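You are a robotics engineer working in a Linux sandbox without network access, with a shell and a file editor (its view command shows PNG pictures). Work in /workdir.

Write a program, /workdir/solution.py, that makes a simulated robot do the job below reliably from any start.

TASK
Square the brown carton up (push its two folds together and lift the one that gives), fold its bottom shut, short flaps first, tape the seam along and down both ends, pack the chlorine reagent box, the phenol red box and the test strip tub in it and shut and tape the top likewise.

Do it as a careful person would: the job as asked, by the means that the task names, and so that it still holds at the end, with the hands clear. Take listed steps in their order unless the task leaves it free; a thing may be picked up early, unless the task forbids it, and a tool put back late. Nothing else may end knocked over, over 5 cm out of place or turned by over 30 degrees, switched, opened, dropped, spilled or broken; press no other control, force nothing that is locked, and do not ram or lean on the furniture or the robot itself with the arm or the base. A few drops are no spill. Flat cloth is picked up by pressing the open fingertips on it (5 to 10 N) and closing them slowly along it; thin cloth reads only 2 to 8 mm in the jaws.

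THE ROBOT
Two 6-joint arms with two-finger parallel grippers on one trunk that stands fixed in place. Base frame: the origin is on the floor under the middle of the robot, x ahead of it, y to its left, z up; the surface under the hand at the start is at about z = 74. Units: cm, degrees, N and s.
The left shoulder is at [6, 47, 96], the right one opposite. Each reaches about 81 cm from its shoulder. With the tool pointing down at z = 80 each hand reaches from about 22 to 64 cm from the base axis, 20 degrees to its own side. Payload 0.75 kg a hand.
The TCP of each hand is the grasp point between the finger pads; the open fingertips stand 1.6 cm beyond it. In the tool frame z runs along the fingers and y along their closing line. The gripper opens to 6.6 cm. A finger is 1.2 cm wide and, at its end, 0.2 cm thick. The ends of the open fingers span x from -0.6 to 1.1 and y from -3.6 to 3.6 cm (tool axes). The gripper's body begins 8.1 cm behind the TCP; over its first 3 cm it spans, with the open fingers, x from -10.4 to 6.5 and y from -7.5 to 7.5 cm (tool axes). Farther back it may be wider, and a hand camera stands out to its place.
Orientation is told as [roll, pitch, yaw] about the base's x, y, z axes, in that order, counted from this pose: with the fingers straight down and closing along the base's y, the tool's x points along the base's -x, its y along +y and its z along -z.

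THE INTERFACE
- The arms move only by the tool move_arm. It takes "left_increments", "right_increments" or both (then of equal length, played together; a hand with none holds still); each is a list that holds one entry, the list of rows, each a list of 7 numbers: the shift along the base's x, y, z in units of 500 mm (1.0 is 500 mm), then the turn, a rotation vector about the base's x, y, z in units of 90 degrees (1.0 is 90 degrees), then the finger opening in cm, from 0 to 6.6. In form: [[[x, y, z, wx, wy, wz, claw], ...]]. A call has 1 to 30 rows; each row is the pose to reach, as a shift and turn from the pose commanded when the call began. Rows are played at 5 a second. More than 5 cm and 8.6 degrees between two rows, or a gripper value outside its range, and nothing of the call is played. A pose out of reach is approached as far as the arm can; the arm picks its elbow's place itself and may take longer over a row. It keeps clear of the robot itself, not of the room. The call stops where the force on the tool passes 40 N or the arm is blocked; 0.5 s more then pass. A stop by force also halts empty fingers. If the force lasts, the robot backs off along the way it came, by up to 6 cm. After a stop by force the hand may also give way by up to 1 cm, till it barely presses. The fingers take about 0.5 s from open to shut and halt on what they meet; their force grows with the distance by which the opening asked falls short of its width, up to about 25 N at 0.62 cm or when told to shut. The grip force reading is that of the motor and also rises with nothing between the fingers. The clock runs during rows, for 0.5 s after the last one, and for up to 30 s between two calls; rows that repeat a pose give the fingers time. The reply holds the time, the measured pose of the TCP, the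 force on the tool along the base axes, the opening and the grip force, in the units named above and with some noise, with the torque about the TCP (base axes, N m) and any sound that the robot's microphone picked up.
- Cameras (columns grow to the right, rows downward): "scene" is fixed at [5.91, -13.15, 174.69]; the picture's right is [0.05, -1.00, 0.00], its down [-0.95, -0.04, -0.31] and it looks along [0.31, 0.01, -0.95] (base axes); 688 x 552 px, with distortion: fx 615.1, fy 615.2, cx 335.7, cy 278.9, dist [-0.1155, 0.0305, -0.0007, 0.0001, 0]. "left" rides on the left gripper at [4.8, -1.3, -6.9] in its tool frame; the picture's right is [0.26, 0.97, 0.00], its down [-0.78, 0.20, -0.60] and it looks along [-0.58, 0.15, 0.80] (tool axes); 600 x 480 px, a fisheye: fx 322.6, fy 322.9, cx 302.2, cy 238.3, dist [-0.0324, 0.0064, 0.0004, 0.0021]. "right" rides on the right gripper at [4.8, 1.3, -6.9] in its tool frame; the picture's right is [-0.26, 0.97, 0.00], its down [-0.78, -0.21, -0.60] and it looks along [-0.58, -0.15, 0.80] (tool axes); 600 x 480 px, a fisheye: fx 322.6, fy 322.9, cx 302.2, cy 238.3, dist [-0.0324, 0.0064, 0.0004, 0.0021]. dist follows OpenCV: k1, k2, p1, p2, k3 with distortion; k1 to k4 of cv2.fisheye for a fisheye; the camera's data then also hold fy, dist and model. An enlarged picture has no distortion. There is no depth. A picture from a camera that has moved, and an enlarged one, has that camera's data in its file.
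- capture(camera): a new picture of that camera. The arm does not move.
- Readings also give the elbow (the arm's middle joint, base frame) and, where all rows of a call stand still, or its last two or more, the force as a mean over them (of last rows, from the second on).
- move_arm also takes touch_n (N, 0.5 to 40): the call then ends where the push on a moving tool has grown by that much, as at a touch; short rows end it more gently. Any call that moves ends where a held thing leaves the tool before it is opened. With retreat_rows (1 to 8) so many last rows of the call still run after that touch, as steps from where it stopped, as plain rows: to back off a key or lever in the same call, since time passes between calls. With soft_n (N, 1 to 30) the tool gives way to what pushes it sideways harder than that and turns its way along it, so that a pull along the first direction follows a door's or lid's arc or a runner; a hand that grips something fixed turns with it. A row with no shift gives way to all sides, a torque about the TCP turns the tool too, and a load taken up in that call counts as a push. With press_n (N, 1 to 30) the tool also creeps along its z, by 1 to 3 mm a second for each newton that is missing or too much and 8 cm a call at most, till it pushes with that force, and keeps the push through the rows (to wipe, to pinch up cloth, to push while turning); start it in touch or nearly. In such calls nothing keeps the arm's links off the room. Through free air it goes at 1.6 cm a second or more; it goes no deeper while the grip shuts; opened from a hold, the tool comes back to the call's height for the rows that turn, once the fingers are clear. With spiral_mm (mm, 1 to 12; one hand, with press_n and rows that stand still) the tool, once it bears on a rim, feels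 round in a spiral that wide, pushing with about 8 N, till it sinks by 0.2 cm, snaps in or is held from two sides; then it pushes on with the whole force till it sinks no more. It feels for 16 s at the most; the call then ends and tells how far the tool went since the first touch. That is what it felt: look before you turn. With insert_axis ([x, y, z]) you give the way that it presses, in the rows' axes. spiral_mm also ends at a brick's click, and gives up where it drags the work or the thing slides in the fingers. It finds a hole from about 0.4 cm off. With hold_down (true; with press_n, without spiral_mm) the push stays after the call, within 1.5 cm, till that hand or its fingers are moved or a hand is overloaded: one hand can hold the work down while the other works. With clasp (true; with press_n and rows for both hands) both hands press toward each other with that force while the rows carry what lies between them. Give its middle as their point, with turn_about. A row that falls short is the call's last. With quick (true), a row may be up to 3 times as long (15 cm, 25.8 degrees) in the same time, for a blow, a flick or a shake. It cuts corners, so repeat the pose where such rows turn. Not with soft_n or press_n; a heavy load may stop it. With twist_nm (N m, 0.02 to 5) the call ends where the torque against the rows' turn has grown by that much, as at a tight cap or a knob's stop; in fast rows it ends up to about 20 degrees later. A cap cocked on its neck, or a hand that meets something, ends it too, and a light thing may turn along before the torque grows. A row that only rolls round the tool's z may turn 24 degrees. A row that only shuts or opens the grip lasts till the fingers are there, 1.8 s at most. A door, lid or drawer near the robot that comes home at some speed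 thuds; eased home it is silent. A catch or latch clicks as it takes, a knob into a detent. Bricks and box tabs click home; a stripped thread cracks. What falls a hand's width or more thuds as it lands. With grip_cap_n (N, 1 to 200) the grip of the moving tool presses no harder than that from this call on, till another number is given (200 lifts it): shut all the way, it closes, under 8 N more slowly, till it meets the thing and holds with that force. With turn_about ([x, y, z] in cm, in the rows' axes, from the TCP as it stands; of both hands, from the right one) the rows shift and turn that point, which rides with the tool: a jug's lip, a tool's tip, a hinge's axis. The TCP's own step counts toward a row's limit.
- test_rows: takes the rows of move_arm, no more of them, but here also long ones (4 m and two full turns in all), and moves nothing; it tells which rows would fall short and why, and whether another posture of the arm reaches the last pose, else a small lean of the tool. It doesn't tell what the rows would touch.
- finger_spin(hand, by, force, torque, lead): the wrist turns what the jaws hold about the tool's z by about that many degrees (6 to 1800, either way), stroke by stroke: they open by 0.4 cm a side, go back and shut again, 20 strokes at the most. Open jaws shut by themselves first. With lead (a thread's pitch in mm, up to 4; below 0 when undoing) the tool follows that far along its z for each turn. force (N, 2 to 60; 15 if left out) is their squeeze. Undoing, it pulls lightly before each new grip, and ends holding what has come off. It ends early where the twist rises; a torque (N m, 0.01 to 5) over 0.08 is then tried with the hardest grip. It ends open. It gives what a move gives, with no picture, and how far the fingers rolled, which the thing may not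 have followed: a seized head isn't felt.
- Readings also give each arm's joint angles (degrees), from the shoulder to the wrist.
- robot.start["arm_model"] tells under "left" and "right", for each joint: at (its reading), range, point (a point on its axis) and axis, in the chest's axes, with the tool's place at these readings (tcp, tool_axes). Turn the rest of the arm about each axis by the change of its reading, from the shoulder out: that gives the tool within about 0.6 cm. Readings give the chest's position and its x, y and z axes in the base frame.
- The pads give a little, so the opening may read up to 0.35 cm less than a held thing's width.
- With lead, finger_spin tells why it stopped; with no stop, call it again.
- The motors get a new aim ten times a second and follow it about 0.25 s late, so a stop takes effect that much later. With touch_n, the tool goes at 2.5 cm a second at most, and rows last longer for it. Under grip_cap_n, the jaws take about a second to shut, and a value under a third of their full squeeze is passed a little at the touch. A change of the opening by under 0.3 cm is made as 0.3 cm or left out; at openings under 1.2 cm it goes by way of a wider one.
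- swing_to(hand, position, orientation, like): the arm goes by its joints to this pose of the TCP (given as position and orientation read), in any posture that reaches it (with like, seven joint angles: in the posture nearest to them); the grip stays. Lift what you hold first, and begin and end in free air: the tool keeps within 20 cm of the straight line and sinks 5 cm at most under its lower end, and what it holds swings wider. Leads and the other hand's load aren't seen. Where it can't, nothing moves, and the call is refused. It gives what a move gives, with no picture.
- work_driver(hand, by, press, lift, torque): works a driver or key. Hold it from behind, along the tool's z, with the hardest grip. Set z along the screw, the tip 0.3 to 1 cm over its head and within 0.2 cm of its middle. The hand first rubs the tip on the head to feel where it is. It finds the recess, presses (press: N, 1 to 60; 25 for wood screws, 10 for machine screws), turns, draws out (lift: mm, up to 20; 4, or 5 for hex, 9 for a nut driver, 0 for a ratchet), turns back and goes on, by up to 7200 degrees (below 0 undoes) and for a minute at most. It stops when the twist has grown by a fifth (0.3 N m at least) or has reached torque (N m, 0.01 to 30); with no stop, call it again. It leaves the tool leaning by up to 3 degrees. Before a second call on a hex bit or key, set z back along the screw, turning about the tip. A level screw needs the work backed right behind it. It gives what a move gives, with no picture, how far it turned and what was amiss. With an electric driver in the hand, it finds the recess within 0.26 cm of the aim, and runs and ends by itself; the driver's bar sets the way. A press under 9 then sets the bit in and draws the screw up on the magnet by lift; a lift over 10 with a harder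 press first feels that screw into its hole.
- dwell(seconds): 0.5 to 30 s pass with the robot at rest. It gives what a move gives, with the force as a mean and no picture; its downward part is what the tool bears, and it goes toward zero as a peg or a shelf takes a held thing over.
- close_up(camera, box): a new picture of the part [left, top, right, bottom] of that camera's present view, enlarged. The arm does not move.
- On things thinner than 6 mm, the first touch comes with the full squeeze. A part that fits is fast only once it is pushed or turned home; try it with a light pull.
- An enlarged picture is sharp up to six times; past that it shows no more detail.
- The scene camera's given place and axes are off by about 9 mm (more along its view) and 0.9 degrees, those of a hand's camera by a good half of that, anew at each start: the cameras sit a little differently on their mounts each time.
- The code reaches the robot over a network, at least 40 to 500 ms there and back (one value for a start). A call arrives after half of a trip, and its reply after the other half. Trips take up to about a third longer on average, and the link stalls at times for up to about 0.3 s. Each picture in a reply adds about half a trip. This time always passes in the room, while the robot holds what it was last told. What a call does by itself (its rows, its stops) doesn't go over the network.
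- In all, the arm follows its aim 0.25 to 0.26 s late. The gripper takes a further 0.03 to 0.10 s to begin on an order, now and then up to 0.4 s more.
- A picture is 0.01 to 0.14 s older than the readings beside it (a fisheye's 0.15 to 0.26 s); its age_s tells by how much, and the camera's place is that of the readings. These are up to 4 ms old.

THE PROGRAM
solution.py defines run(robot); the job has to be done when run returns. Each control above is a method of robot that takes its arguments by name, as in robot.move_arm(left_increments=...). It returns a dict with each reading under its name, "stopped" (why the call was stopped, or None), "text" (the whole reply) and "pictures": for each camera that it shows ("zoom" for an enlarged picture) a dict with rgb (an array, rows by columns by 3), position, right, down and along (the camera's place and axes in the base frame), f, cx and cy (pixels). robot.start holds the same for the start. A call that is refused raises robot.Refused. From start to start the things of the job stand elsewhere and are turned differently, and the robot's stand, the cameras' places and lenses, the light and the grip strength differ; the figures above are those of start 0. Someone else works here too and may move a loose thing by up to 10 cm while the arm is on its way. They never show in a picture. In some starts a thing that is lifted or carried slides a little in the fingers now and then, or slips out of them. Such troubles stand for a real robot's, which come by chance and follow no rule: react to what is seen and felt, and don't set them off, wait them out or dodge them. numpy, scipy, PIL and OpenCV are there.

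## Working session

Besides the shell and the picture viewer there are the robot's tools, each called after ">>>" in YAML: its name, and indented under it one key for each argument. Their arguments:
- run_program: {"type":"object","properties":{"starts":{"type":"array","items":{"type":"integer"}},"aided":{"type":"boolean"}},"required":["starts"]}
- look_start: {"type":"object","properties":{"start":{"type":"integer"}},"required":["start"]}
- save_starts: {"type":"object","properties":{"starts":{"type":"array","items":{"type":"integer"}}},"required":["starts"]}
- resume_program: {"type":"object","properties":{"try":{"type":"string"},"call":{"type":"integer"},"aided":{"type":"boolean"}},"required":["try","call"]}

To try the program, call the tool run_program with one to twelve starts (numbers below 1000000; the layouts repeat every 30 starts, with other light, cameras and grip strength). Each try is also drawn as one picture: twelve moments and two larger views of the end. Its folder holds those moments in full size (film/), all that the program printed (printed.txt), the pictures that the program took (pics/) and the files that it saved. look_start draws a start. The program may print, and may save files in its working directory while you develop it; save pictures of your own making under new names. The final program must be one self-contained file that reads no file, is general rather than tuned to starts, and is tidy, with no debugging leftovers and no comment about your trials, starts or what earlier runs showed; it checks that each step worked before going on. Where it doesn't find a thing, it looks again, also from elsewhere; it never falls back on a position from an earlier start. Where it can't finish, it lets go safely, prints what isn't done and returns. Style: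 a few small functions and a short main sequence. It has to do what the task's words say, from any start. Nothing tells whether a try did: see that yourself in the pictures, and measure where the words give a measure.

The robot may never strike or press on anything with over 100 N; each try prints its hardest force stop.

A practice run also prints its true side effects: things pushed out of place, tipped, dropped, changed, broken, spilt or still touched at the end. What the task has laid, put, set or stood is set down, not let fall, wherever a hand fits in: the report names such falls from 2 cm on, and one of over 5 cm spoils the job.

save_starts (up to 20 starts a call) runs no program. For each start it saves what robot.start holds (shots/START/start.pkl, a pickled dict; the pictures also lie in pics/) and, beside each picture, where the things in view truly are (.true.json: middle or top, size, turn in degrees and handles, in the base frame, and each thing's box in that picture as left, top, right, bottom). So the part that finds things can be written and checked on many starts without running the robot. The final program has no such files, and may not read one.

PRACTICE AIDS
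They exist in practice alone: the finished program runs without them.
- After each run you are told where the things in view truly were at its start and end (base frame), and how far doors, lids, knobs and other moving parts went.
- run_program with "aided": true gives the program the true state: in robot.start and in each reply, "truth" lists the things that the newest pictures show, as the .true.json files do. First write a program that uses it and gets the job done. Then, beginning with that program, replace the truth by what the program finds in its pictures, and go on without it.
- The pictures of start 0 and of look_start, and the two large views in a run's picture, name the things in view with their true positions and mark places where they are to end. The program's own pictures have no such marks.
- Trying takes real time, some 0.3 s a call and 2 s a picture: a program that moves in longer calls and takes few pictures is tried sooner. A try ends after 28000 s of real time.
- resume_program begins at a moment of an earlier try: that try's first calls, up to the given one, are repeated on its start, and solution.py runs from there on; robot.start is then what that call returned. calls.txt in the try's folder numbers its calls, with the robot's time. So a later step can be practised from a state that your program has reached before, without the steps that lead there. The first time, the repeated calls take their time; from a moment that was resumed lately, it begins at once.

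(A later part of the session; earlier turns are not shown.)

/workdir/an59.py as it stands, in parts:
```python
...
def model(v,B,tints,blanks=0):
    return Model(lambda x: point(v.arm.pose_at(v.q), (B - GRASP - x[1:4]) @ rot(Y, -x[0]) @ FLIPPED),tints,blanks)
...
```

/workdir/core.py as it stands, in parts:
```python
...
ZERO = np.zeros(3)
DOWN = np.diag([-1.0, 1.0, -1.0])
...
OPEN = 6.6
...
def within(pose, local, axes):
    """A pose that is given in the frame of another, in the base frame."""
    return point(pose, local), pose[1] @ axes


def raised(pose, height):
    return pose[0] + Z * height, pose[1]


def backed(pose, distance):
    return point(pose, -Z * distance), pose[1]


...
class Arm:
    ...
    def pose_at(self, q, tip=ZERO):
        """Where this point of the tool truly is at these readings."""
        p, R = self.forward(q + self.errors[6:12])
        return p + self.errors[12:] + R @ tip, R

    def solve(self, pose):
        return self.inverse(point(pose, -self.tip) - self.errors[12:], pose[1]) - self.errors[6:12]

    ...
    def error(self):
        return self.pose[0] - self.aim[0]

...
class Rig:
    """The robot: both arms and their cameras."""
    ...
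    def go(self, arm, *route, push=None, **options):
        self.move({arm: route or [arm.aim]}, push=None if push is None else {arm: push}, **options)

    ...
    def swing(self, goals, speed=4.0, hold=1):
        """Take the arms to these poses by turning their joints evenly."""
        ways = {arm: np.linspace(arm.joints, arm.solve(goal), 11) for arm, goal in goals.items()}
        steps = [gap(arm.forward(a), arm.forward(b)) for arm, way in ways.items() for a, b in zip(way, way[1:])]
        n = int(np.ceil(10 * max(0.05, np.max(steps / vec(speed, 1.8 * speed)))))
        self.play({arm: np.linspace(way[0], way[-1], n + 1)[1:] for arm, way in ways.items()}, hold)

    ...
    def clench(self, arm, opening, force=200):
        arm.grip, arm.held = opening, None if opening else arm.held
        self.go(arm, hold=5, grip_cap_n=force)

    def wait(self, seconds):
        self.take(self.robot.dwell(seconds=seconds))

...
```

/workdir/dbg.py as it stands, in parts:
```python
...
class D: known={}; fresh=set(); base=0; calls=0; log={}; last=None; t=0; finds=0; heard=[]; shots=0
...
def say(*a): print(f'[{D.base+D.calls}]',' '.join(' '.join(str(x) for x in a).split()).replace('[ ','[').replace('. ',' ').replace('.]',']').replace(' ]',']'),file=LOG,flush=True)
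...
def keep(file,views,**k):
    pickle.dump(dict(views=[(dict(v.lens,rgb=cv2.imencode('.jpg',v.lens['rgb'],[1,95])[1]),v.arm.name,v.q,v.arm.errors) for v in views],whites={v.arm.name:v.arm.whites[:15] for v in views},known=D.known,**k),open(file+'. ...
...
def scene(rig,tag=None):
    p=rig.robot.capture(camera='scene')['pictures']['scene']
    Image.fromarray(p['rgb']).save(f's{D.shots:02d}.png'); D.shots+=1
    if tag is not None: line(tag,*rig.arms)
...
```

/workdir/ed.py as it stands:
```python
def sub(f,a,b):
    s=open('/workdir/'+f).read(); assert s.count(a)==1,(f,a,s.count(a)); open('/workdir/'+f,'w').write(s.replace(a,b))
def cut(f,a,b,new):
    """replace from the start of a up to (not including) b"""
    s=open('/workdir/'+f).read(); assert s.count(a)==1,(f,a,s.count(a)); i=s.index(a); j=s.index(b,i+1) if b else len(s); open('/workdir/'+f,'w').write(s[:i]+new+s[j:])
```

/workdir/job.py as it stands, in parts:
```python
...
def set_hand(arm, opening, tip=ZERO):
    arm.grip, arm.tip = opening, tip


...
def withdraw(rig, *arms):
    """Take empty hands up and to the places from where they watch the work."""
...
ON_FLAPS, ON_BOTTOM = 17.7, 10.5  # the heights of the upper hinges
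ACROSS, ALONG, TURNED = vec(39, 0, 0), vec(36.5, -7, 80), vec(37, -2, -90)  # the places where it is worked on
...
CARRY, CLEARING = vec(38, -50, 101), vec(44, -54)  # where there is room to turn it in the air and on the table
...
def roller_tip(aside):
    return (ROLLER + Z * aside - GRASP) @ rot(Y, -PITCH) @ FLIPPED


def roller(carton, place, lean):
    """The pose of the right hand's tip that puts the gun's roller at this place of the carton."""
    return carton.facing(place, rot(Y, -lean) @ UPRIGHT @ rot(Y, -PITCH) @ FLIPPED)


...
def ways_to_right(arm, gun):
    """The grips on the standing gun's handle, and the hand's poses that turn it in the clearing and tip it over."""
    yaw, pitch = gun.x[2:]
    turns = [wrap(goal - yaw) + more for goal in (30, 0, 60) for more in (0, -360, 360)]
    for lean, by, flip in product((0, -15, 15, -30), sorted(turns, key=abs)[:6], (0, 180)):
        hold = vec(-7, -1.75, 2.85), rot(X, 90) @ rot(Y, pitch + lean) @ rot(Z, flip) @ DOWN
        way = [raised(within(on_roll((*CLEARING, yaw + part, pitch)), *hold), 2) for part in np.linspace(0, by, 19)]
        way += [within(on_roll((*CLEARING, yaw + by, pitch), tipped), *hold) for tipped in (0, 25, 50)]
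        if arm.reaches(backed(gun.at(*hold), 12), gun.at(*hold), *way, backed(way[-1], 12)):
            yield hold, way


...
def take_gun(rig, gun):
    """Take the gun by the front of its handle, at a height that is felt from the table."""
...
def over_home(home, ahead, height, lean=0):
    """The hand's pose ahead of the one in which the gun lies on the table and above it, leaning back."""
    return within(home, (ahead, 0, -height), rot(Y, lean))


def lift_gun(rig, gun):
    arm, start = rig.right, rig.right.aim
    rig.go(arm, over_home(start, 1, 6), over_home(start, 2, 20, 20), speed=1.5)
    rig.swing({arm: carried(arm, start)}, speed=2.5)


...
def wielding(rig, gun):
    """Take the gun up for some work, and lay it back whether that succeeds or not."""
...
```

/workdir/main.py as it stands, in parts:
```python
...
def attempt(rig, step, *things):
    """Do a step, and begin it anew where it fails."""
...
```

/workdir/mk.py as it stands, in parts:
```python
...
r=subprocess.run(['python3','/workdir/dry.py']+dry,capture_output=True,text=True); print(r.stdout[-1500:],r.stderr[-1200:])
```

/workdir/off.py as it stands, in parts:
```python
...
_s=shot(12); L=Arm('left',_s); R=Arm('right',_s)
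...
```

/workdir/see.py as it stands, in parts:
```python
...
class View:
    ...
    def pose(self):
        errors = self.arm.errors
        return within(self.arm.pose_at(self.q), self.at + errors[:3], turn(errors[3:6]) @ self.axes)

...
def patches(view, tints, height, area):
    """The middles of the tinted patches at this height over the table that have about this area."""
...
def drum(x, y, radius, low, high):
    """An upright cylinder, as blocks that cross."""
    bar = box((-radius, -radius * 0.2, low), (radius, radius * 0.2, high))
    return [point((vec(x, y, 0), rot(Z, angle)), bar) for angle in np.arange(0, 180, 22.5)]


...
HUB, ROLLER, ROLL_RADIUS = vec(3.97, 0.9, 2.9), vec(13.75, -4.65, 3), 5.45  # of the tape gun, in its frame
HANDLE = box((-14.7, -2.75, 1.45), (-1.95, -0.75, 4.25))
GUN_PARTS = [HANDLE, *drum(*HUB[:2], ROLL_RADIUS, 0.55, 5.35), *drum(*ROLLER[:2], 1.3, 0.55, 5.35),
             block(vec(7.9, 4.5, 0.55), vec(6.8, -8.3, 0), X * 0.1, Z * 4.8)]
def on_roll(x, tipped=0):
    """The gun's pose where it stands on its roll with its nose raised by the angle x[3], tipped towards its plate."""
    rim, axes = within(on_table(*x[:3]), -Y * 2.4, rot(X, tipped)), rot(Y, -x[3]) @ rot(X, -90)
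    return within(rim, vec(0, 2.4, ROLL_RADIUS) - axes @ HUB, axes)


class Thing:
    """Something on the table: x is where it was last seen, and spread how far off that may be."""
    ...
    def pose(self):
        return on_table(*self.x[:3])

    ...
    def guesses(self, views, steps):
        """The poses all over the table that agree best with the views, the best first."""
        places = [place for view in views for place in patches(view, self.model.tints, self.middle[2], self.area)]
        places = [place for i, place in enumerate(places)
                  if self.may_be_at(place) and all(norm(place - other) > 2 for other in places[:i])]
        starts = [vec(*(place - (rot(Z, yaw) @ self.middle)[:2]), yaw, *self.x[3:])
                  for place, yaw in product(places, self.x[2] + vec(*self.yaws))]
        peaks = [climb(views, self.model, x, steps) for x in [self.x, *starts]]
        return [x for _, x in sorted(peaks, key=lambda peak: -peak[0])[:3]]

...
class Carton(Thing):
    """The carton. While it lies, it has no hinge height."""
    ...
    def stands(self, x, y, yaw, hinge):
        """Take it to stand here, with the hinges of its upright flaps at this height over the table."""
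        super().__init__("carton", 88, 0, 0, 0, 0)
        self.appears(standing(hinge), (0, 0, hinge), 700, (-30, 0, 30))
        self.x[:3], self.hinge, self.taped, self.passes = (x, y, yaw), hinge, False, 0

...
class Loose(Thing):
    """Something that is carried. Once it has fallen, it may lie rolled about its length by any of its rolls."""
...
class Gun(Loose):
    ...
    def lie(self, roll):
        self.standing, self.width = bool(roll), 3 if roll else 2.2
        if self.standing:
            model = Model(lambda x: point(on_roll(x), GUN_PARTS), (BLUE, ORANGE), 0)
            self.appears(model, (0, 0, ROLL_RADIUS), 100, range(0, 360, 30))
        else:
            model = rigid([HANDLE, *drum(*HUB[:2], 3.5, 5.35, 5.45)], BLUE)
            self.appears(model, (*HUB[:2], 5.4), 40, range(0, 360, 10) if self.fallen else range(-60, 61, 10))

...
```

View /workdir/v/m.jpg

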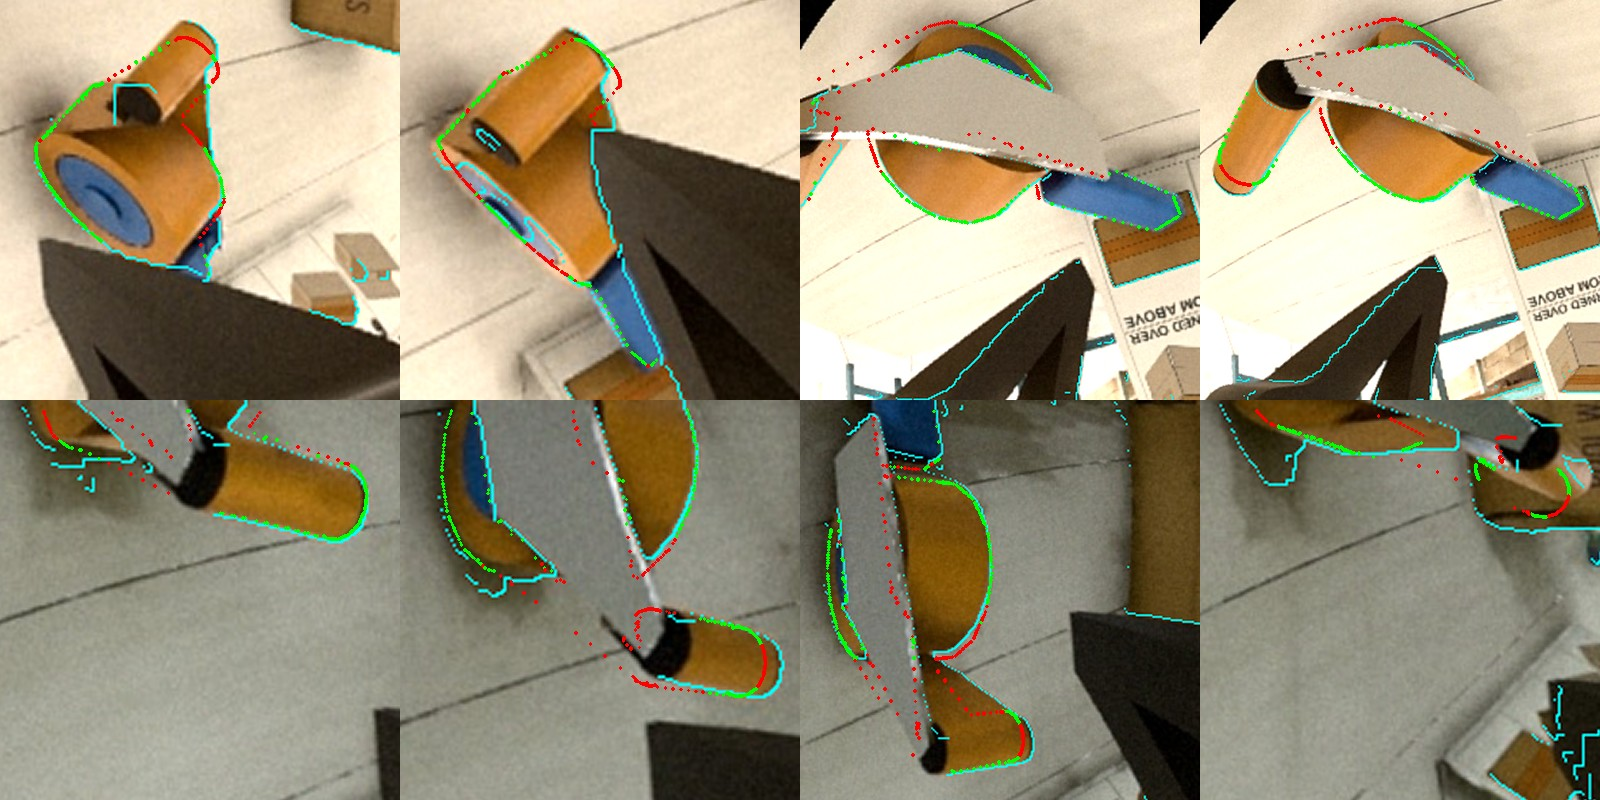

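```bash
cd /workdir && python3 - <<'EOF'
from ed import *
sub('see.py','''patches(view, self.model.tints, self.middle[2], self.area)]''','''patches(view, self.model.tints[:1], self.middle[2], self.area)]''')
sub('see.py','''(0, 0, ROLL_RADIUS), 100, range(0, 360, 30))''','''(-12, 0, 4.5), 40, range(0, 360, 20))''')
sub('see.py','''*drum(*ROLLER[:2], 1.3, 0.55, 5.35),''','''*drum(*ROLLER[:2], 1.3, 0.9, 5.8),''')
sub('job.py','''        way = [raised(within(on_roll((*CLEARING, yaw + part, pitch)), *hold), 2) for part in np.linspace(0, by, 19)]
        way += [within(on_roll((*CLEARING, yaw + by, pitch), tipped), *hold) for tipped in (0, 25, 50)]
''','''        there, turned = (*CLEARING, yaw, pitch), (*CLEARING, yaw + by, pitch)
        way = [raised(within(on_roll(x), *hold), 2) for x in np.linspace((gun.x, there), (there, turned), 19, axis=1)
               .reshape(-1, 4)[4:]]
        way += [within(on_roll(turned, tipped), *hold) for tipped in (0, 25, 50)]
''')
sub('job.py','''        way = [raised(within(on_roll(x), *hold), 2) for x in np.linspace((gun.x, there), (there, turned), 19, axis=1)
               .reshape(-1, 4)[4:]]
''','''        stations = *np.linspace(gun.x, there, 5)[1:], *np.linspace(there, turned, 19)
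        way = [raised(within(on_roll(x), *hold), 2) for x in stations]
''')
EOF
cat > x20.py <<'EOF'

def tr(th):
    t=D.known.get({'tape gun':'blue tape gun'}.get(th.name,th.name)); return t and f"{t['centre']} y{t['yaw']} t{t['tilt']} h{t.get('handles')}"
_mo=Loose.make_out
def mo(th,views,afresh=False):
    if not th.fallen: return _mo(th,views,afresh)
    keep(f'm{D.base+D.calls:04d}',views,name=th.name,x=th.x.copy()); o=[]; _s=Thing.seek
    def sk(t,v): r=_s(t,v); o.append(f'{r[0].round(1)}{r[1]:.2f}'); return r
    Thing.seek=sk
    try: _mo(th,views,afresh)
    finally: Thing.seek=_s; say('  made',len(views),*o[:len(th.rolls)],'T',tr(th))
Loose.make_out=mo
_rg=right_gun
def right_gun(rig,gun):
    _c=Rig.clench
    def cl(rig,arm,*a,**k): _c(rig,arm,*a,**k); scene(rig); say('  clench',arm.pose[0].round(1),arm.error.round(1),arm.width,tr(gun))
    Rig.clench=cl
    try: _rg(rig,gun)
    finally: Rig.clench=_c
def restore(rig,gun):
    while gun.home:
        with wielding(rig,gun): pass
def extra(rig,carton,items,gun):
    seed=int(__import__('os').getcwd().split('start')[-1]) if 'dry' not in __import__('os').getcwd() else 0
    rng=np.random.default_rng(seed+SEED); fake=Carton(); fake.stands(*ALONG,ON_FLAPS); arm=rig.right; withdraw(rig,*rig.arms)
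    for k in range(DROPS):
        kind=(seed+k)%5; take_gun(rig,gun); say('home',tr(gun)); lift_gun(rig,gun)
        if kind in(1,2,3):
            a=arm.joints; b=arm.solve((CARRY,DOWN)); rig.swing({arm:arm.pose_at(a+(b-a)*(rng.uniform(.2,1) if kind==1 else 1))},speed=2.5)
        if kind in(2,3):
            set_hand(arm,0,roller_tip(0)); a=arm.joints; b=arm.solve(roller(fake,(8,-20,-1),5)); rig.swing({arm:arm.pose_at(a+(b-a)*rng.uniform(.2,.9),arm.tip)},speed=2.5)
        if kind==4: rig.swing({arm:over_home(gun.home,2,18,20)},speed=2.5)
        with suppress(Trouble): rig.clench(arm,OPEN)
        arm.load=ZERO; gun.fallen=True; rig.go(arm,backed(arm.aim,4)); withdraw(rig,arm); rig.wait(2); scene(rig); say('== DROP',kind,tr(gun))
        attempt(rig,restore,gun); scene(rig); say('== restored',tr(gun))
EOF
echo 'SEED,DROPS=0,4' > xs.py; python3 mk.py -l 2 -c 900 x20.py xs.py | grep -v CLEAR | tail -5; python3 an79.py | head -26
```

```text
12 dry ['[247] == restored None']
 
(50.55, -45.58, -154, 8.7) [  7.  50.  60.   0.  70. 161.] True [  5.  44.  67.   0.  69. 159.] [-15.   8. 136.   0.  35. -15.] [-46.  34. 111.  33.  78. -66.] [ 32.76 -59.8   79.92] 79.38183349480967
(50.55, -45.58, -154, 8.7) [  7.  50.  60.   0.  70. -19.] True [  5.  44.  67.   0.  69. -21.] [-15.   8. 136.   0.  35. 165.] [-46.  34. 111.  33.  78. 114.] [ 32.76 -59.8   79.92] 79.38183349480967
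(33.26, -41.24, -21, 21) [ 30.   3. 154.   0.  23.  51.] False [ 19.  -0. 151.   0.  30.  40.] [-15.  13. 137.   0.  30. -15.] [-44.  35. 114.  35.  74. -68.] [ 32.81 -57.95  78.37] 77.82790352569421
(33.26, -41.24, -21, 21) [ 30.   3. 154.   0.  23.  51.] False [ 19.  -0. 151.   0.  30.  40.] [-24.  17. 130.   0.  34. -54.] [-38.  48.  86.  17.  94. -74.] [ 36.28 -63.01  78.37] 77.82790352569421
30 -30 oooooooooxxxxxoooo
30 -45 oooooooxxxxxxooooo
30 -60 oooooxxxxxxooooooo
30 -70 ooooooxoxooooooooo
38 -30 oooooooooooooooooo
38 -45 ooooooooxoxxoooooo
38 -60 oooooooooooooooooo
38 -70 oooooooooooooooooo
46 -30 oooooooooooooooooo
46 -45 oooooooooooooooooo
46 -60 oooooooooooooooooo
46 -70 oooooooooooooooooo
54 -30 ..oooooooooooooooo
54 -45 .ooooooooooooooooo
54 -60 ooooooooooooooooo.
54 -70 ooooooooooooooooo.
62 -30 ......ooooooooo...
62 -45 ...ooooooooooooo..
62 -60 ...ooooooooooo....
62 -70 .....ooooooo......
137_start133 841 1 0 [ 58.3 -46.8 187.1  20. ] 0.35 3.1
137_start133 841 1 -90 [ 50.7 -45.8 205.6   9.3] 0.62 2.5
```

>>> run_program:
  starts: [1,5,16,20,22,29]
  aided: true

```text
start 1: the program ran to its end; ended at 1409 s after 532 calls; force stops 0; side effects: none; picture: runs/140_start1/film.png
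truly, at the start (base frame, cm): brown carton middle [39.1, -16.7, 74.2], turned -90.0 degrees; chlorine reagent box middle [30.0, 9.6, 75.7], turned 127.0 degrees; brown carton inside top [34.6, -16.7, 81.8], turned -90.0 degrees; phenol red box middle [43.3, 10.4, 75.5], turned -88.0 degrees; test strip tub middle [54.2, -1.8, 76.2], turned 62.0 degrees; brown carton back wall middle [39.1, -31.7, 75.1], turned to 178.0 degrees (shut 90.0, open 0.0); brown carton back top flap middle [48.0, -31.7, 75.1], turned to 0.0 degrees (shut 90.0, open 0.0); brown carton back bottom flap middle [30.2, -31.7, 75.1], turned to 0.0 degrees (shut 90.0, open 0.0); brown carton left bottom flap middle [30.6, -13.2, 74.8], turned to 0.0 degrees (shut 90.0, open 0.0); brown carton front top flap middle [48.0, -16.7, 74.2], turned to 0.0 degrees (shut 90.0, open 0.0); brown carton left wall middle [39.1, -13.2, 74.8], turned to 2.0 degrees (shut 90.0, open 0.0); brown carton left top flap middle [47.6, -13.2, 74.8], turned to 0.0 degrees (shut 90.0, open 0.0); brown carton front bottom flap middle [30.2, -16.7, 74.2], turned to 0.0 degrees (shut 90.0, open 0.0); blue tape gun middle [40.5, -58.8, 76.9], turned 10.0 degrees; leaflet middle [76.0, -24.2, 87.3], turned -90.0 degrees
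truly, at the end (base frame, cm): brown carton middle [45.2, -0.2, 74.2], turned -94.0 degrees; chlorine reagent box middle [27.4, 16.1, 75.7], turned -179.0 degrees; brown carton inside top [40.8, 0.1, 81.8], turned -94.0 degrees; phenol red box middle [27.2, 26.2, 75.5], turned 0.0 degrees; test strip tub middle [56.0, 25.8, 76.2], turned 82.0 degrees; brown carton right bottom flap middle [35.4, -18.1, 74.4], turned to -0.0 degrees (shut 90.0, open 0.0); brown carton back bottom flap middle [35.3, -14.6, 75.1], turned to 0.4 degrees (shut 90.0, open 0.0); brown carton back wall middle [44.2, -15.2, 75.1], turned to 178.0 degrees (shut 90.0, open 0.0); brown carton left bottom flap middle [37.0, 3.9, 74.8], turned to 0.0 degrees (shut 90.0, open 0.0); brown carton back top flap middle [53.0, -15.8, 75.1], turned to 0.0 degrees (shut 90.0, open 0.0); brown carton left wall middle [45.5, 3.3, 74.8], turned to 2.0 degrees (shut 90.0, open 0.0); brown carton front bottom flap middle [36.4, 0.4, 74.2], turned to 0.1 degrees (shut 90.0, open 0.0)
truly, parts that move: brown carton back wall turns from 90 (shut) to 0 (open) degrees: 178 at the start, 178 to 178 on the way, 178 at the end; brown carton back top flap turns from 90 (shut) to 0 (open) degrees: 0 at the start, 0 to 0 on the way, 0 at the end; brown carton back bottom flap turns from 90 (shut) to 0 (open) degrees: 0 at the start, 0 to 0.4 on the way, 0.4 at the end; brown carton left bottom flap turns from 90 (shut) to 0 (open) degrees: 0 at the start, 0 to 0 on the way, 0 at the end; brown carton front top flap turns from 90 (shut) to 0 (open) degrees: 0 at the start, 0 to 0.4 on the way, 0.4 at the end; brown carton left wall turns from 90 (shut) to 0 (open) degrees: 2 at the start, 2 to 2 on the way, 2 at the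 end; brown carton left top flap turns from 90 (shut) to 0 (open) degrees: 0 at the start, 0 to 0 on the way, 0 at the end; brown carton front bottom flap turns from 90 (shut) to 0 (open) degrees: 0 at the start, 0 to 0.1 on the way, 0.1 at the end

start 5: the program ran to its end; ended at 846 s after 344 calls; force stops 0; side effects: none; picture: runs/140_start5/film.png
truly, at the start (base frame, cm): brown carton middle [36.6, -23.1, 74.2], turned -78.0 degrees; chlorine reagent box middle [47.1, 4.1, 75.7], turned 170.0 degrees; brown carton inside top [32.2, -24.0, 81.8], turned -78.0 degrees; phenol red box middle [52.5, 18.3, 75.5], turned 120.0 degrees; test strip tub middle [30.7, 0.6, 76.2], turned -172.0 degrees; brown carton back wall middle [39.8, -37.7, 75.1], turned to 178.0 degrees (shut 90.0, open 0.0); brown carton back top flap middle [48.5, -35.8, 75.1], turned to 0.0 degrees (shut 90.0, open 0.0); brown carton back bottom flap middle [31.1, -39.6, 75.1], turned to 0.0 degrees (shut 90.0, open 0.0); blue tape gun middle [45.9, -61.9, 76.9], turned 16.0 degrees; brown carton front top flap middle [45.2, -21.1, 74.2], turned to 0.0 degrees (shut 90.0, open 0.0); brown carton left wall middle [35.8, -19.6, 74.8], turned to 2.0 degrees (shut 90.0, open 0.0); brown carton front bottom flap middle [27.9, -25.0, 74.2], turned to 0.0 degrees (shut 90.0, open 0.0); brown carton left top flap middle [44.1, -17.8, 74.8], turned to 0.0 degrees (shut 90.0, open 0.0); brown carton left bottom flap middle [27.5, -21.5, 74.8], turned to 0.0 degrees (shut 90.0, open 0.0); leaflet middle [71.5, -23.9, 87.3], turned -92.0 degrees
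truly, at the end (base frame, cm): brown carton middle [44.9, -0.1, 74.2], turned -90.0 degrees; chlorine reagent box middle [27.8, 16.6, 75.7], turned 0.0 degrees; brown carton inside top [40.4, 0.0, 81.8], turned -90.0 degrees; phenol red box middle [27.4, 26.4, 75.5], turned 0.0 degrees; test strip tub middle [56.6, 26.5, 76.2], turned -142.0 degrees; blue tape gun middle [29.5, -47.9, 78.9], turned 40.0 degrees; brown carton back bottom flap middle [35.9, -15.0, 75.1], turned to 0.0 degrees (shut 90.0, open 0.0); brown carton back wall middle [44.8, -15.0, 75.1], turned to 178.0 degrees (shut 90.0, open 0.0); brown carton back top flap middle [53.7, -15.1, 75.1], turned to 0.0 degrees (shut 90.0, open 0.0); brown carton left bottom flap middle [36.4, 3.5, 74.8], turned to 0.0 degrees (shut 90.0, open 0.0); brown carton left wall middle [44.9, 3.5, 74.8], turned to 2.0 degrees (shut 90.0, open 0.0); brown carton front bottom flap middle [36.0, 0.0, 74.2], turned to 0.1 degrees (shut 90.0, open 0.0)
truly, parts that move: brown carton back wall turns from 90 (shut) to 0 (open) degrees: 178 at the start, 178 to 178 on the way, 178 at the end; brown carton back top flap turns from 90 (shut) to 0 (open) degrees: 0 at the start, 0 to 0 on the way, 0 at the end; brown carton back bottom flap turns from 90 (shut) to 0 (open) degrees: 0 at the start, 0 to 0 on the way, 0 at the end; brown carton front top flap turns from 90 (shut) to 0 (open) degrees: 0 at the start, 0 to 0 on the way, 0 at the end; brown carton left wall turns from 90 (shut) to 0 (open) degrees: 2 at the start, 2 to 2 on the way, 2 at the end; brown carton front bottom flap turns from 90 (shut) to 0 (open) degrees: 0 at the start, 0 to 0.1 on the way, 0.1 at the end; brown carton left top flap turns from 90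 (shut) to 0 (open) degrees: 0 at the start, 0 to 0 on the way, 0 at the end; brown carton left bottom flap turns from 90 (shut) to 0 (open) degrees: 0 at the start, 0 to 0 on the way, 0 at the end

start 16: the program ran to its end; ended at 555 s after 232 calls; force stops 0; side effects: none; picture: runs/140_start16/film.png
truly, at the start (base frame, cm): brown carton middle [37.3, -7.2, 74.2], turned -77.0 degrees; chlorine reagent box middle [32.0, 14.1, 75.7], turned -41.0 degrees; brown carton inside top [32.9, -8.2, 81.8], turned -77.0 degrees; phenol red box middle [43.4, 23.1, 75.5], turned -164.0 degrees; test strip tub middle [60.3, 2.5, 76.2], turned -67.0 degrees; brown carton back wall middle [40.6, -21.8, 75.1], turned to 178.0 degrees (shut 90.0, open 0.0); brown carton back bottom flap middle [32.0, -23.8, 75.1], turned to 0.0 degrees (shut 90.0, open 0.0); brown carton back top flap middle [49.3, -19.8, 75.1], turned to 0.0 degrees (shut 90.0, open 0.0); brown carton front bottom flap middle [28.6, -9.2, 74.2], turned to 0.0 degrees (shut 90.0, open 0.0); brown carton left wall middle [36.5, -3.8, 74.8], turned to 2.0 degrees (shut 90.0, open 0.0); brown carton front top flap middle [45.9, -5.2, 74.2], turned to 0.0 degrees (shut 90.0, open 0.0); brown carton left bottom flap middle [28.2, -5.7, 74.8], turned to 0.0 degrees (shut 90.0, open 0.0); brown carton left top flap middle [44.7, -1.9, 74.8], turned to 0.0 degrees (shut 90.0, open 0.0); blue tape gun middle [42.4, -51.0, 76.9], turned -4.0 degrees; leaflet middle [75.6, -20.8, 87.3], turned -91.0 degrees
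truly, at the end (base frame, cm): brown carton middle [44.4, -0.7, 74.2], turned -92.0 degrees; chlorine reagent box middle [26.8, 16.3, 75.7], turned -1.0 degrees; brown carton inside top [39.9, -0.6, 81.8], turned -92.0 degrees; phenol red box middle [26.4, 26.0, 75.5], turned 0.0 degrees; test strip tub middle [55.6, 26.3, 76.2], turned -85.0 degrees; blue tape gun middle [41.4, -50.6, 76.9], turned 5.0 degrees; brown carton right wall middle [43.6, -19.2, 74.4], turned to 2.0 degrees (shut 90.0, open 0.0); brown carton right bottom flap middle [35.2, -18.9, 74.4], turned to -0.0 degrees (shut 90.0, open 0.0); brown carton right top flap middle [52.1, -19.6, 74.4], turned to -0.0 degrees (shut 90.0, open 0.0); brown carton back wall middle [43.8, -15.7, 75.1], turned to 178.0 degrees (shut 90.0, open 0.0); brown carton back bottom flap middle [34.9, -15.4, 75.1], turned to 0.0 degrees (shut 90.0, open 0.0); brown carton back top flap middle [52.7, -16.1, 75.1], turned to 0.0 degrees (shut 90.0, open 0.0); brown carton left bottom flap middle [36.0, 3.1, 74.8], turned to 0.0 degrees (shut 90.0, open 0.0); brown carton left wall middle [44.5, 2.8, 74.8], turned to 2.0 degrees (shut 90.0, open 0.0)
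truly, parts that move: brown carton back wall turns from 90 (shut) to 0 (open) degrees: 178 at the start, 178 to 178 on the way, 178 at the end; brown carton back bottom flap turns from 90 (shut) to 0 (open) degrees: 0 at the start, 0 to 0 on the way, 0 at the end; brown carton back top flap turns from 90 (shut) to 0 (open) degrees: 0 at the start, 0 to 0 on the way, 0 at the end; brown carton front bottom flap turns from 90 (shut) to 0 (open) degrees: 0 at the start, 0 to 0.1 on the way, 0.1 at the end; brown carton left wall turns from 90 (shut) to 0 (open) degrees: 2 at the start, 2 to 2.1 on the way, 2 at the end; brown carton front top flap turns from 90 (shut) to 0 (open) degrees: 0 at the start, 0 to 0 on the way, 0 at the end; brown carton left bottom flap turns from 90 (shut) to 0 (open) degrees: 0 at the start, 0 to 0 on the way, 0 at the end; brown carton left top flap turns from 90 (shut) to 0 (open) degrees: 0 at the start, 0 to 0 on the way, 0 at the end

start 20: the program ran to its end; ended at 2048 s after 479 calls; force stops 0; side effects: none; picture: runs/140_start20/film.png
truly, at the start (base frame, cm): brown carton middle [36.7, -9.3, 74.2], turned -111.0 degrees; chlorine reagent box middle [47.0, 18.1, 75.7], turned -117.0 degrees; brown carton inside top [32.5, -7.6, 81.8], turned -111.0 degrees; phenol red box middle [37.8, 24.9, 75.5], turned 51.0 degrees; test strip tub middle [34.9, 36.5, 76.2], turned -43.0 degrees; brown carton left wall middle [37.9, -6.0, 74.8], turned to 2.0 degrees (shut 90.0, open 0.0); brown carton left bottom flap middle [30.0, -2.9, 74.8], turned to 0.0 degrees (shut 90.0, open 0.0); brown carton front bottom flap middle [28.4, -6.1, 74.2], turned to 0.0 degrees (shut 90.0, open 0.0); brown carton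 left top flap middle [45.9, -9.0, 74.8], turned to 0.0 degrees (shut 90.0, open 0.0); brown carton front top flap middle [45.0, -12.5, 74.2], turned to 0.0 degrees (shut 90.0, open 0.0); brown carton back wall middle [31.3, -23.2, 75.1], turned to 178.0 degrees (shut 90.0, open 0.0); brown carton back bottom flap middle [23.0, -20.0, 75.1], turned to 0.0 degrees (shut 90.0, open 0.0); brown carton back top flap middle [39.6, -26.4, 75.1], turned to 0.0 degrees (shut 90.0, open 0.0); leaflet middle [71.9, -12.5, 87.3], turned -90.0 degrees; blue tape gun middle [49.8, -45.3, 76.9], turned -8.0 degrees
truly, at the end (base frame, cm): brown carton middle [44.3, -0.5, 74.2], turned -90.0 degrees; chlorine reagent box middle [26.6, 16.3, 75.7], turned 0.0 degrees; brown carton inside top [39.8, -0.5, 81.8], turned -90.0 degrees; phenol red box middle [26.8, 26.3, 75.5], turned 0.0 degrees; test strip tub middle [55.8, 26.2, 76.2], turned -47.0 degrees; brown carton back bottom flap middle [35.5, -15.6, 75.1], turned to 0.0 degrees (shut 90.0, open 0.0); brown carton back wall middle [44.4, -15.5, 75.1], turned to 178.0 degrees (shut 90.0, open 0.0); brown carton left bottom flap middle [35.7, 2.9, 74.8], turned to 0.0 degrees (shut 90.0, open 0.0); brown carton back top flap middle [53.2, -15.4, 75.1], turned to 0.0 degrees (shut 90.0, open 0.0); brown carton left wall middle [44.2, 3.0, 74.8], turned to 2.0 degrees (shut 90.0, open 0.0); brown carton front bottom flap middle [35.4, -0.6, 74.2], turned to 0.1 degrees (shut 90.0, open 0.0)
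truly, parts that move: brown carton left wall turns from 90 (shut) to 0 (open) degrees: 2 at the start, 2 to 2 on the way, 2 at the end; brown carton left bottom flap turns from 90 (shut) to 0 (open) degrees: 0 at the start, 0 to 0 on the way, 0 at the end; brown carton front bottom flap turns from 90 (shut) to 0 (open) degrees: 0 at the start, 0 to 0.1 on the way, 0.1 at the end; brown carton left top flap turns from 90 (shut) to 0 (open) degrees: 0 at the start, 0 to 0 on the way, 0 at the end; brown carton front top flap turns from 90 (shut) to 0 (open) degrees: 0 at the start, 0 to 0 on the way, 0 at the end; brown carton back wall turns from 90 (shut) to 0 (open) degrees: 178 at the start, 178 to 178 on the way, 178 at the end; brown carton back bottom flap turns from 90 (shut) to 0 (open) degrees: 0 at the start, 0 to 0 on the way, 0 at the end; brown carton back top flap turns from 90 (shut) to 0 (open) degrees: 0 at the start, 0 to 0 on the way, 0 at the end

start 22: the program ran to its end; ended at 1555 s after 457 calls; force stops 0; side effects: none; picture: runs/140_start22/film.png
truly, at the start (base frame, cm): brown carton middle [34.9, -16.2, 74.2], turned -93.0 degrees; chlorine reagent box middle [36.4, 9.6, 75.7], turned 50.0 degrees; brown carton inside top [30.4, -15.9, 81.8], turned -93.0 degrees; phenol red box middle [34.6, 22.3, 75.5], turned -176.0 degrees; test strip tub middle [56.2, 2.7, 76.2], turned -149.0 degrees; brown carton back top flap middle [43.0, -31.6, 75.1], turned to 0.0 degrees (shut 90.0, open 0.0); brown carton back wall middle [34.1, -31.1, 75.1], turned to 178.0 degrees (shut 90.0, open 0.0); brown carton front top flap middle [43.7, -16.6, 74.2], turned to 0.0 degrees (shut 90.0, open 0.0); brown carton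 back bottom flap middle [25.2, -30.7, 75.1], turned to 0.0 degrees (shut 90.0, open 0.0); brown carton left top flap middle [43.5, -13.1, 74.8], turned to 0.0 degrees (shut 90.0, open 0.0); brown carton left wall middle [35.0, -12.7, 74.8], turned to 2.0 degrees (shut 90.0, open 0.0); brown carton front bottom flap middle [26.0, -15.7, 74.2], turned to 0.0 degrees (shut 90.0, open 0.0); leaflet middle [68.5, -24.4, 87.3], turned -90.0 degrees; brown carton left bottom flap middle [26.5, -12.2, 74.8], turned to 0.0 degrees (shut 90.0, open 0.0); blue tape gun middle [41.8, -60.2, 76.9], turned -10.0 degrees
truly, at the end (base frame, cm): brown carton middle [45.2, -0.8, 74.2], turned -89.0 degrees; chlorine reagent box middle [57.1, 25.7, 75.7], turned -1.0 degrees; brown carton inside top [40.7, -0.9, 81.8], turned -89.0 degrees; phenol red box middle [27.8, 15.8, 75.5], turned 0.0 degrees; test strip tub middle [28.4, 25.4, 76.2], turned -151.0 degrees; brown carton back bottom flap middle [36.5, -15.9, 75.1], turned to 0.0 degrees (shut 90.0, open 0.0); blue tape gun middle [47.1, -46.4, 76.7], turned 155.0 degrees; brown carton back wall middle [45.3, -15.8, 75.1], turned to 178.0 degrees (shut 90.0, open 0.0); brown carton left bottom flap middle [36.7, 2.6, 74.8], turned to 0.0 degrees (shut 90.0, open 0.0); brown carton back top flap middle [54.2, -15.7, 75.1], turned to 0.0 degrees (shut 90.0, open 0.0); brown carton left wall middle [45.2, 2.7, 74.8], turned to 2.0 degrees (shut 90.0, open 0.0); leaflet middle [68.5, -24.4, 87.3], turned -90.0 degrees; brown carton front bottom flap middle [36.3, -0.9, 74.2], turned to 0.0 degrees (shut 90.0, open 0.0)
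truly, parts that move: brown carton back top flap turns from 90 (shut) to 0 (open) degrees: 0 at the start, 0 to 0 on the way, 0 at the end; brown carton back wall turns from 90 (shut) to 0 (open) degrees: 178 at the start, 178 to 178 on the way, 178 at the end; brown carton front top flap turns from 90 (shut) to 0 (open) degrees: 0 at the start, 0 to 0 on the way, 0 at the end; brown carton back bottom flap turns from 90 (shut) to 0 (open) degrees: 0 at the start, 0 to 0 on the way, 0 at the end; brown carton left top flap turns from 90 (shut) to 0 (open) degrees: 0 at the start, 0 to 0 on the way, 0 at the end; brown carton left wall turns from 90 (shut) to 0 (open) degrees: 2 at the start, 2 to 2.1 on the way, 2 at the end; brown carton front bottom flap turns from 90 (shut) to 0 (open) degrees: 0 at the start, 0 to 0 on the way, 0 at the end; brown carton left bottom flap turns from 90 (shut) to 0 (open) degrees: 0 at the start, 0 to 0 on the way, 0 at the end

start 29: the program ran to its end; ended at 1604 s after 533 calls; force stops 0; side effects: none; picture: runs/140_start29/film.png
truly, at the start (base frame, cm): brown carton middle [38.1, -10.0, 74.2], turned -71.0 degrees; chlorine reagent box middle [31.5, 22.8, 75.7], turned -151.0 degrees; brown carton inside top [33.9, -11.4, 81.8], turned -71.0 degrees; phenol red box middle [52.4, 13.7, 75.5], turned 150.0 degrees; test strip tub middle [42.1, 11.1, 76.2], turned -90.0 degrees; brown carton back bottom flap middle [34.6, -27.1, 75.1], turned to 0.0 degrees (shut 90.0, open 0.0); brown carton back wall middle [43.0, -24.2, 75.1], turned to 178.0 degrees (shut 90.0, open 0.0); brown carton front bottom flap middle [29.7, -12.9, 74.2], turned to 0.0 degrees (shut 90.0, open 0.0); brown carton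 left bottom flap middle [28.9, -9.4, 74.8], turned to 0.0 degrees (shut 90.0, open 0.0); brown carton back top flap middle [51.4, -21.3, 75.1], turned to 0.0 degrees (shut 90.0, open 0.0); brown carton left wall middle [36.9, -6.7, 74.8], turned to 2.0 degrees (shut 90.0, open 0.0); brown carton front top flap middle [46.5, -7.1, 74.2], turned to 0.0 degrees (shut 90.0, open 0.0); brown carton left top flap middle [45.0, -3.9, 74.8], turned to 0.0 degrees (shut 90.0, open 0.0); leaflet middle [68.3, -16.2, 87.3], turned -88.0 degrees; blue tape gun middle [31.4, -56.2, 76.9], turned 32.0 degrees
truly, at the end (base frame, cm): brown carton middle [44.3, -0.8, 74.2], turned -90.0 degrees; chlorine reagent box middle [26.1, 16.3, 75.7], turned 1.0 degrees; brown carton inside top [39.8, -0.7, 81.8], turned -90.0 degrees; phenol red box middle [26.8, 26.4, 75.5], turned -178.0 degrees; test strip tub middle [55.5, 26.8, 76.2], turned -75.0 degrees; brown carton back bottom flap middle [35.3, -15.7, 75.1], turned to 0.0 degrees (shut 90.0, open 0.0); brown carton back wall middle [44.2, -15.8, 75.1], turned to 178.0 degrees (shut 90.0, open 0.0); blue tape gun middle [22.0, -47.7, 76.7], turned 83.0 degrees; brown carton back top flap middle [53.1, -15.8, 75.1], turned to 0.0 degrees (shut 90.0, open 0.0); brown carton left bottom flap middle [35.8, 2.8, 74.8], turned to 0.0 degrees (shut 90.0, open 0.0); brown carton left wall middle [44.3, 2.7, 74.8], turned to 2.0 degrees (shut 90.0, open 0.0)
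truly, parts that move: brown carton back bottom flap turns from 90 (shut) to 0 (open) degrees: 0 at the start, 0 to 0 on the way, 0 at the end; brown carton back wall turns from 90 (shut) to 0 (open) degrees: 178 at the start, 178 to 178 on the way, 178 at the end; brown carton front bottom flap turns from 90 (shut) to 0 (open) degrees: 0 at the start, 0 to 0 on the way, 0 at the end; brown carton left bottom flap turns from 90 (shut) to 0 (open) degrees: 0 at the start, 0 to 0 on the way, 0 at the end; brown carton back top flap turns from 90 (shut) to 0 (open) degrees: 0 at the start, 0 to 0 on the way, 0 at the end; brown carton left wall turns from 90 (shut) to 0 (open) degrees: 2 at the start, 2 to 2.1 on the way, 2 at the end; brown carton front top flap turns from 90 (shut) to 0 (open) degrees: 0 at the start, 0 to 0 on the way, 0 at the end; brown carton left top flap turns from 90 (shut) to 0 (open) degrees: 0 at the start, 0 to 0 on the way, 0 at the end
```

```bash
cd /workdir; for s in 1 5 16 20 22 29; do echo "#### $s"; grep -E 'DROP|restored|clench|TROUB|GAVE|CRASH|STOP|RANGE' runs/140_start$s/log.txt | cut -c1-190 | head -22; done
```

```text
#### 1
[196] == DROP 1 [34.1, -62.4, 78.9] y102.0 t90 h[[36.0, -71.5, 77.2]]
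[211] clench [34.9 -69.4 76.7] [-0.1 -0.1 -0] 3.02 [33.9, -62.4, 78.9] y100.0 t90 h[[35.5, -71.6, 77.2]]
[215] clench [36.2 -63.1 78.3] [-0.1 -0.1 -0.1] 6.59 [44.0, -61.3, 77.0] y3.0 t1 h[[34.7, -63.5, 77.0]]
[251] == restored [39.8, -58.8, 76.9] y12.0 t0 h[[31.0, -62.4, 76.9]]
[283] == DROP 2 [44.1, -23.5, 77.7] y-155.0 t2 h[[51.8, -17.9, 78.0]]
[317] == restored [38.7, -59.1, 76.9] y12.0 t0 h[[29.9, -62.8, 76.9]]
[346] == DROP 3 [52.2, -64.6, 76.7] y162.0 t176 h[[60.5, -69.2, 76.1]]
[366] TROUBLE the tape gun is nowhere to be seen ['restore', '__enter__', 'wielding']
[398] TROUBLE the tape gun is nowhere to be seen ['restore', '__enter__', 'wielding']
[432] TROUBLE the tape gun is nowhere to be seen ['restore', '__enter__', 'wielding']
[460] TROUBLE the tape gun is nowhere to be seen ['restore', '__enter__', 'wielding']
[492] TROUBLE the tape gun is nowhere to be seen ['restore', '__enter__', 'wielding']
[526] TROUBLE the tape gun is nowhere to be seen ['restore', '__enter__', 'wielding']
[532] GAVE UP the tape gun is nowhere to be seen
#### 5
[197] == DROP 0 [29.5, -47.9, 78.9] y40.0 t90 h[[22.3, -53.9, 77.2]]
[220] TROUBLE a pose is out of reach ['restore', '__enter__', 'wielding']
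[243] TROUBLE a pose is out of reach ['restore', '__enter__', 'wielding']
[267] TROUBLE a pose is out of reach ['restore', '__enter__', 'wielding']
[291] TROUBLE a pose is out of reach ['restore', '__enter__', 'wielding']
[314] TROUBLE a pose is out of reach ['restore', '__enter__', 'wielding']
[338] TROUBLE a pose is out of reach ['restore', '__enter__', 'wielding']
[344] GAVE UP a pose is out of reach
#### 16
[177] == DROP 1 [36.1, -60.4, 76.9] y90.0 t0 h[[37.8, -69.7, 76.9]]
[210] == restored [41.3, -50.4, 76.9] y4.0 t0 h[[32.0, -52.8, 76.9]]
[232] STOP stopped in row 6 (right hand): the held thing left the tool; the commanded pose is now the measured one
[232] GAVE UP the tape gun has slipped from the hand
#### 20
[171] == DROP 0 [31.6, -44.5, 76.9] y-49.0 t0 h[[24.2, -38.6, 76.9]]
[206] == restored [48.6, -45.5, 76.9] y-11.0 t0 h[[39.1, -45.4, 76.9]]
[235] == DROP 1 [58.4, -42.6, 76.7] y-83.0 t176 h[[58.9, -33.2, 76.1]]
[269] TROUBLE the tape gun is nowhere to be seen ['restore', '__enter__', 'wielding']
[325] TROUBLE the tape gun is nowhere to be seen ['restore', '__enter__', 'wielding']
[359] TROUBLE the tape gun is nowhere to be seen ['restore', '__enter__', 'wielding']
[393] TROUBLE the tape gun is nowhere to be seen ['restore', '__enter__', 'wielding']
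[427] TROUBLE the tape gun is nowhere to be seen ['restore', '__enter__', 'wielding']
[473] TROUBLE the tape gun is nowhere to be seen ['restore', '__enter__', 'wielding']
[479] GAVE UP the tape gun is nowhere to be seen
#### 22
[205] == DROP 2 [47.1, -46.4, 76.7] y155.0 t176 h[[54.8, -51.9, 76.1]]
[243] TROUBLE the tape gun is nowhere to be seen ['restore', '__enter__', 'wielding']
[289] TROUBLE the tape gun is nowhere to be seen ['restore', '__enter__', 'wielding']
[339] TROUBLE the tape gun is nowhere to be seen ['restore', '__enter__', 'wielding']
[379] TROUBLE the tape gun is nowhere to be seen ['restore', '__enter__', 'wielding']
[415] TROUBLE the tape gun is nowhere to be seen ['restore', '__enter__', 'wielding']
[451] TROUBLE the tape gun is nowhere to be seen ['restore', '__enter__', 'wielding']
[457] GAVE UP the tape gun is nowhere to be seen
#### 29
[200] == DROP 4 [37.1, -66.2, 76.9] y81.0 t0 h[[37.4, -75.7, 76.9]]
[231] == restored [30.6, -56.3, 76.9] y32.0 t0 h[[23.6, -62.7, 76.9]]
[261] == DROP 0 [22.0, -47.7, 76.7] y83.0 t176 h[[19.2, -56.8, 76.1]]
[305] TROUBLE the tape gun is nowhere to be seen ['restore', '__enter__', 'wielding']
[345] TROUBLE the tape gun is nowhere to be seen ['restore', '__enter__', 'wielding']
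[387] TROUBLE the tape gun is nowhere to be seen ['restore', '__enter__', 'wielding']
[423] TROUBLE the tape gun is nowhere to be seen ['restore', '__enter__', 'wielding']
[477] TROUBLE the tape gun is nowhere to be seen ['restore', '__enter__', 'wielding']
[480] RANGE right [-69 38 69 6 125 -54] ['recover', 'recover', 'go', 'move']
[481] RANGE right [-69 38 69 6 125 -54] ['recover', 'withdraw', 'rise', 'move']
[527] TROUBLE the tape gun is nowhere to be seen ['restore', '__enter__', 'wielding']
[533] GAVE UP the tape gun is nowhere to be seen
```

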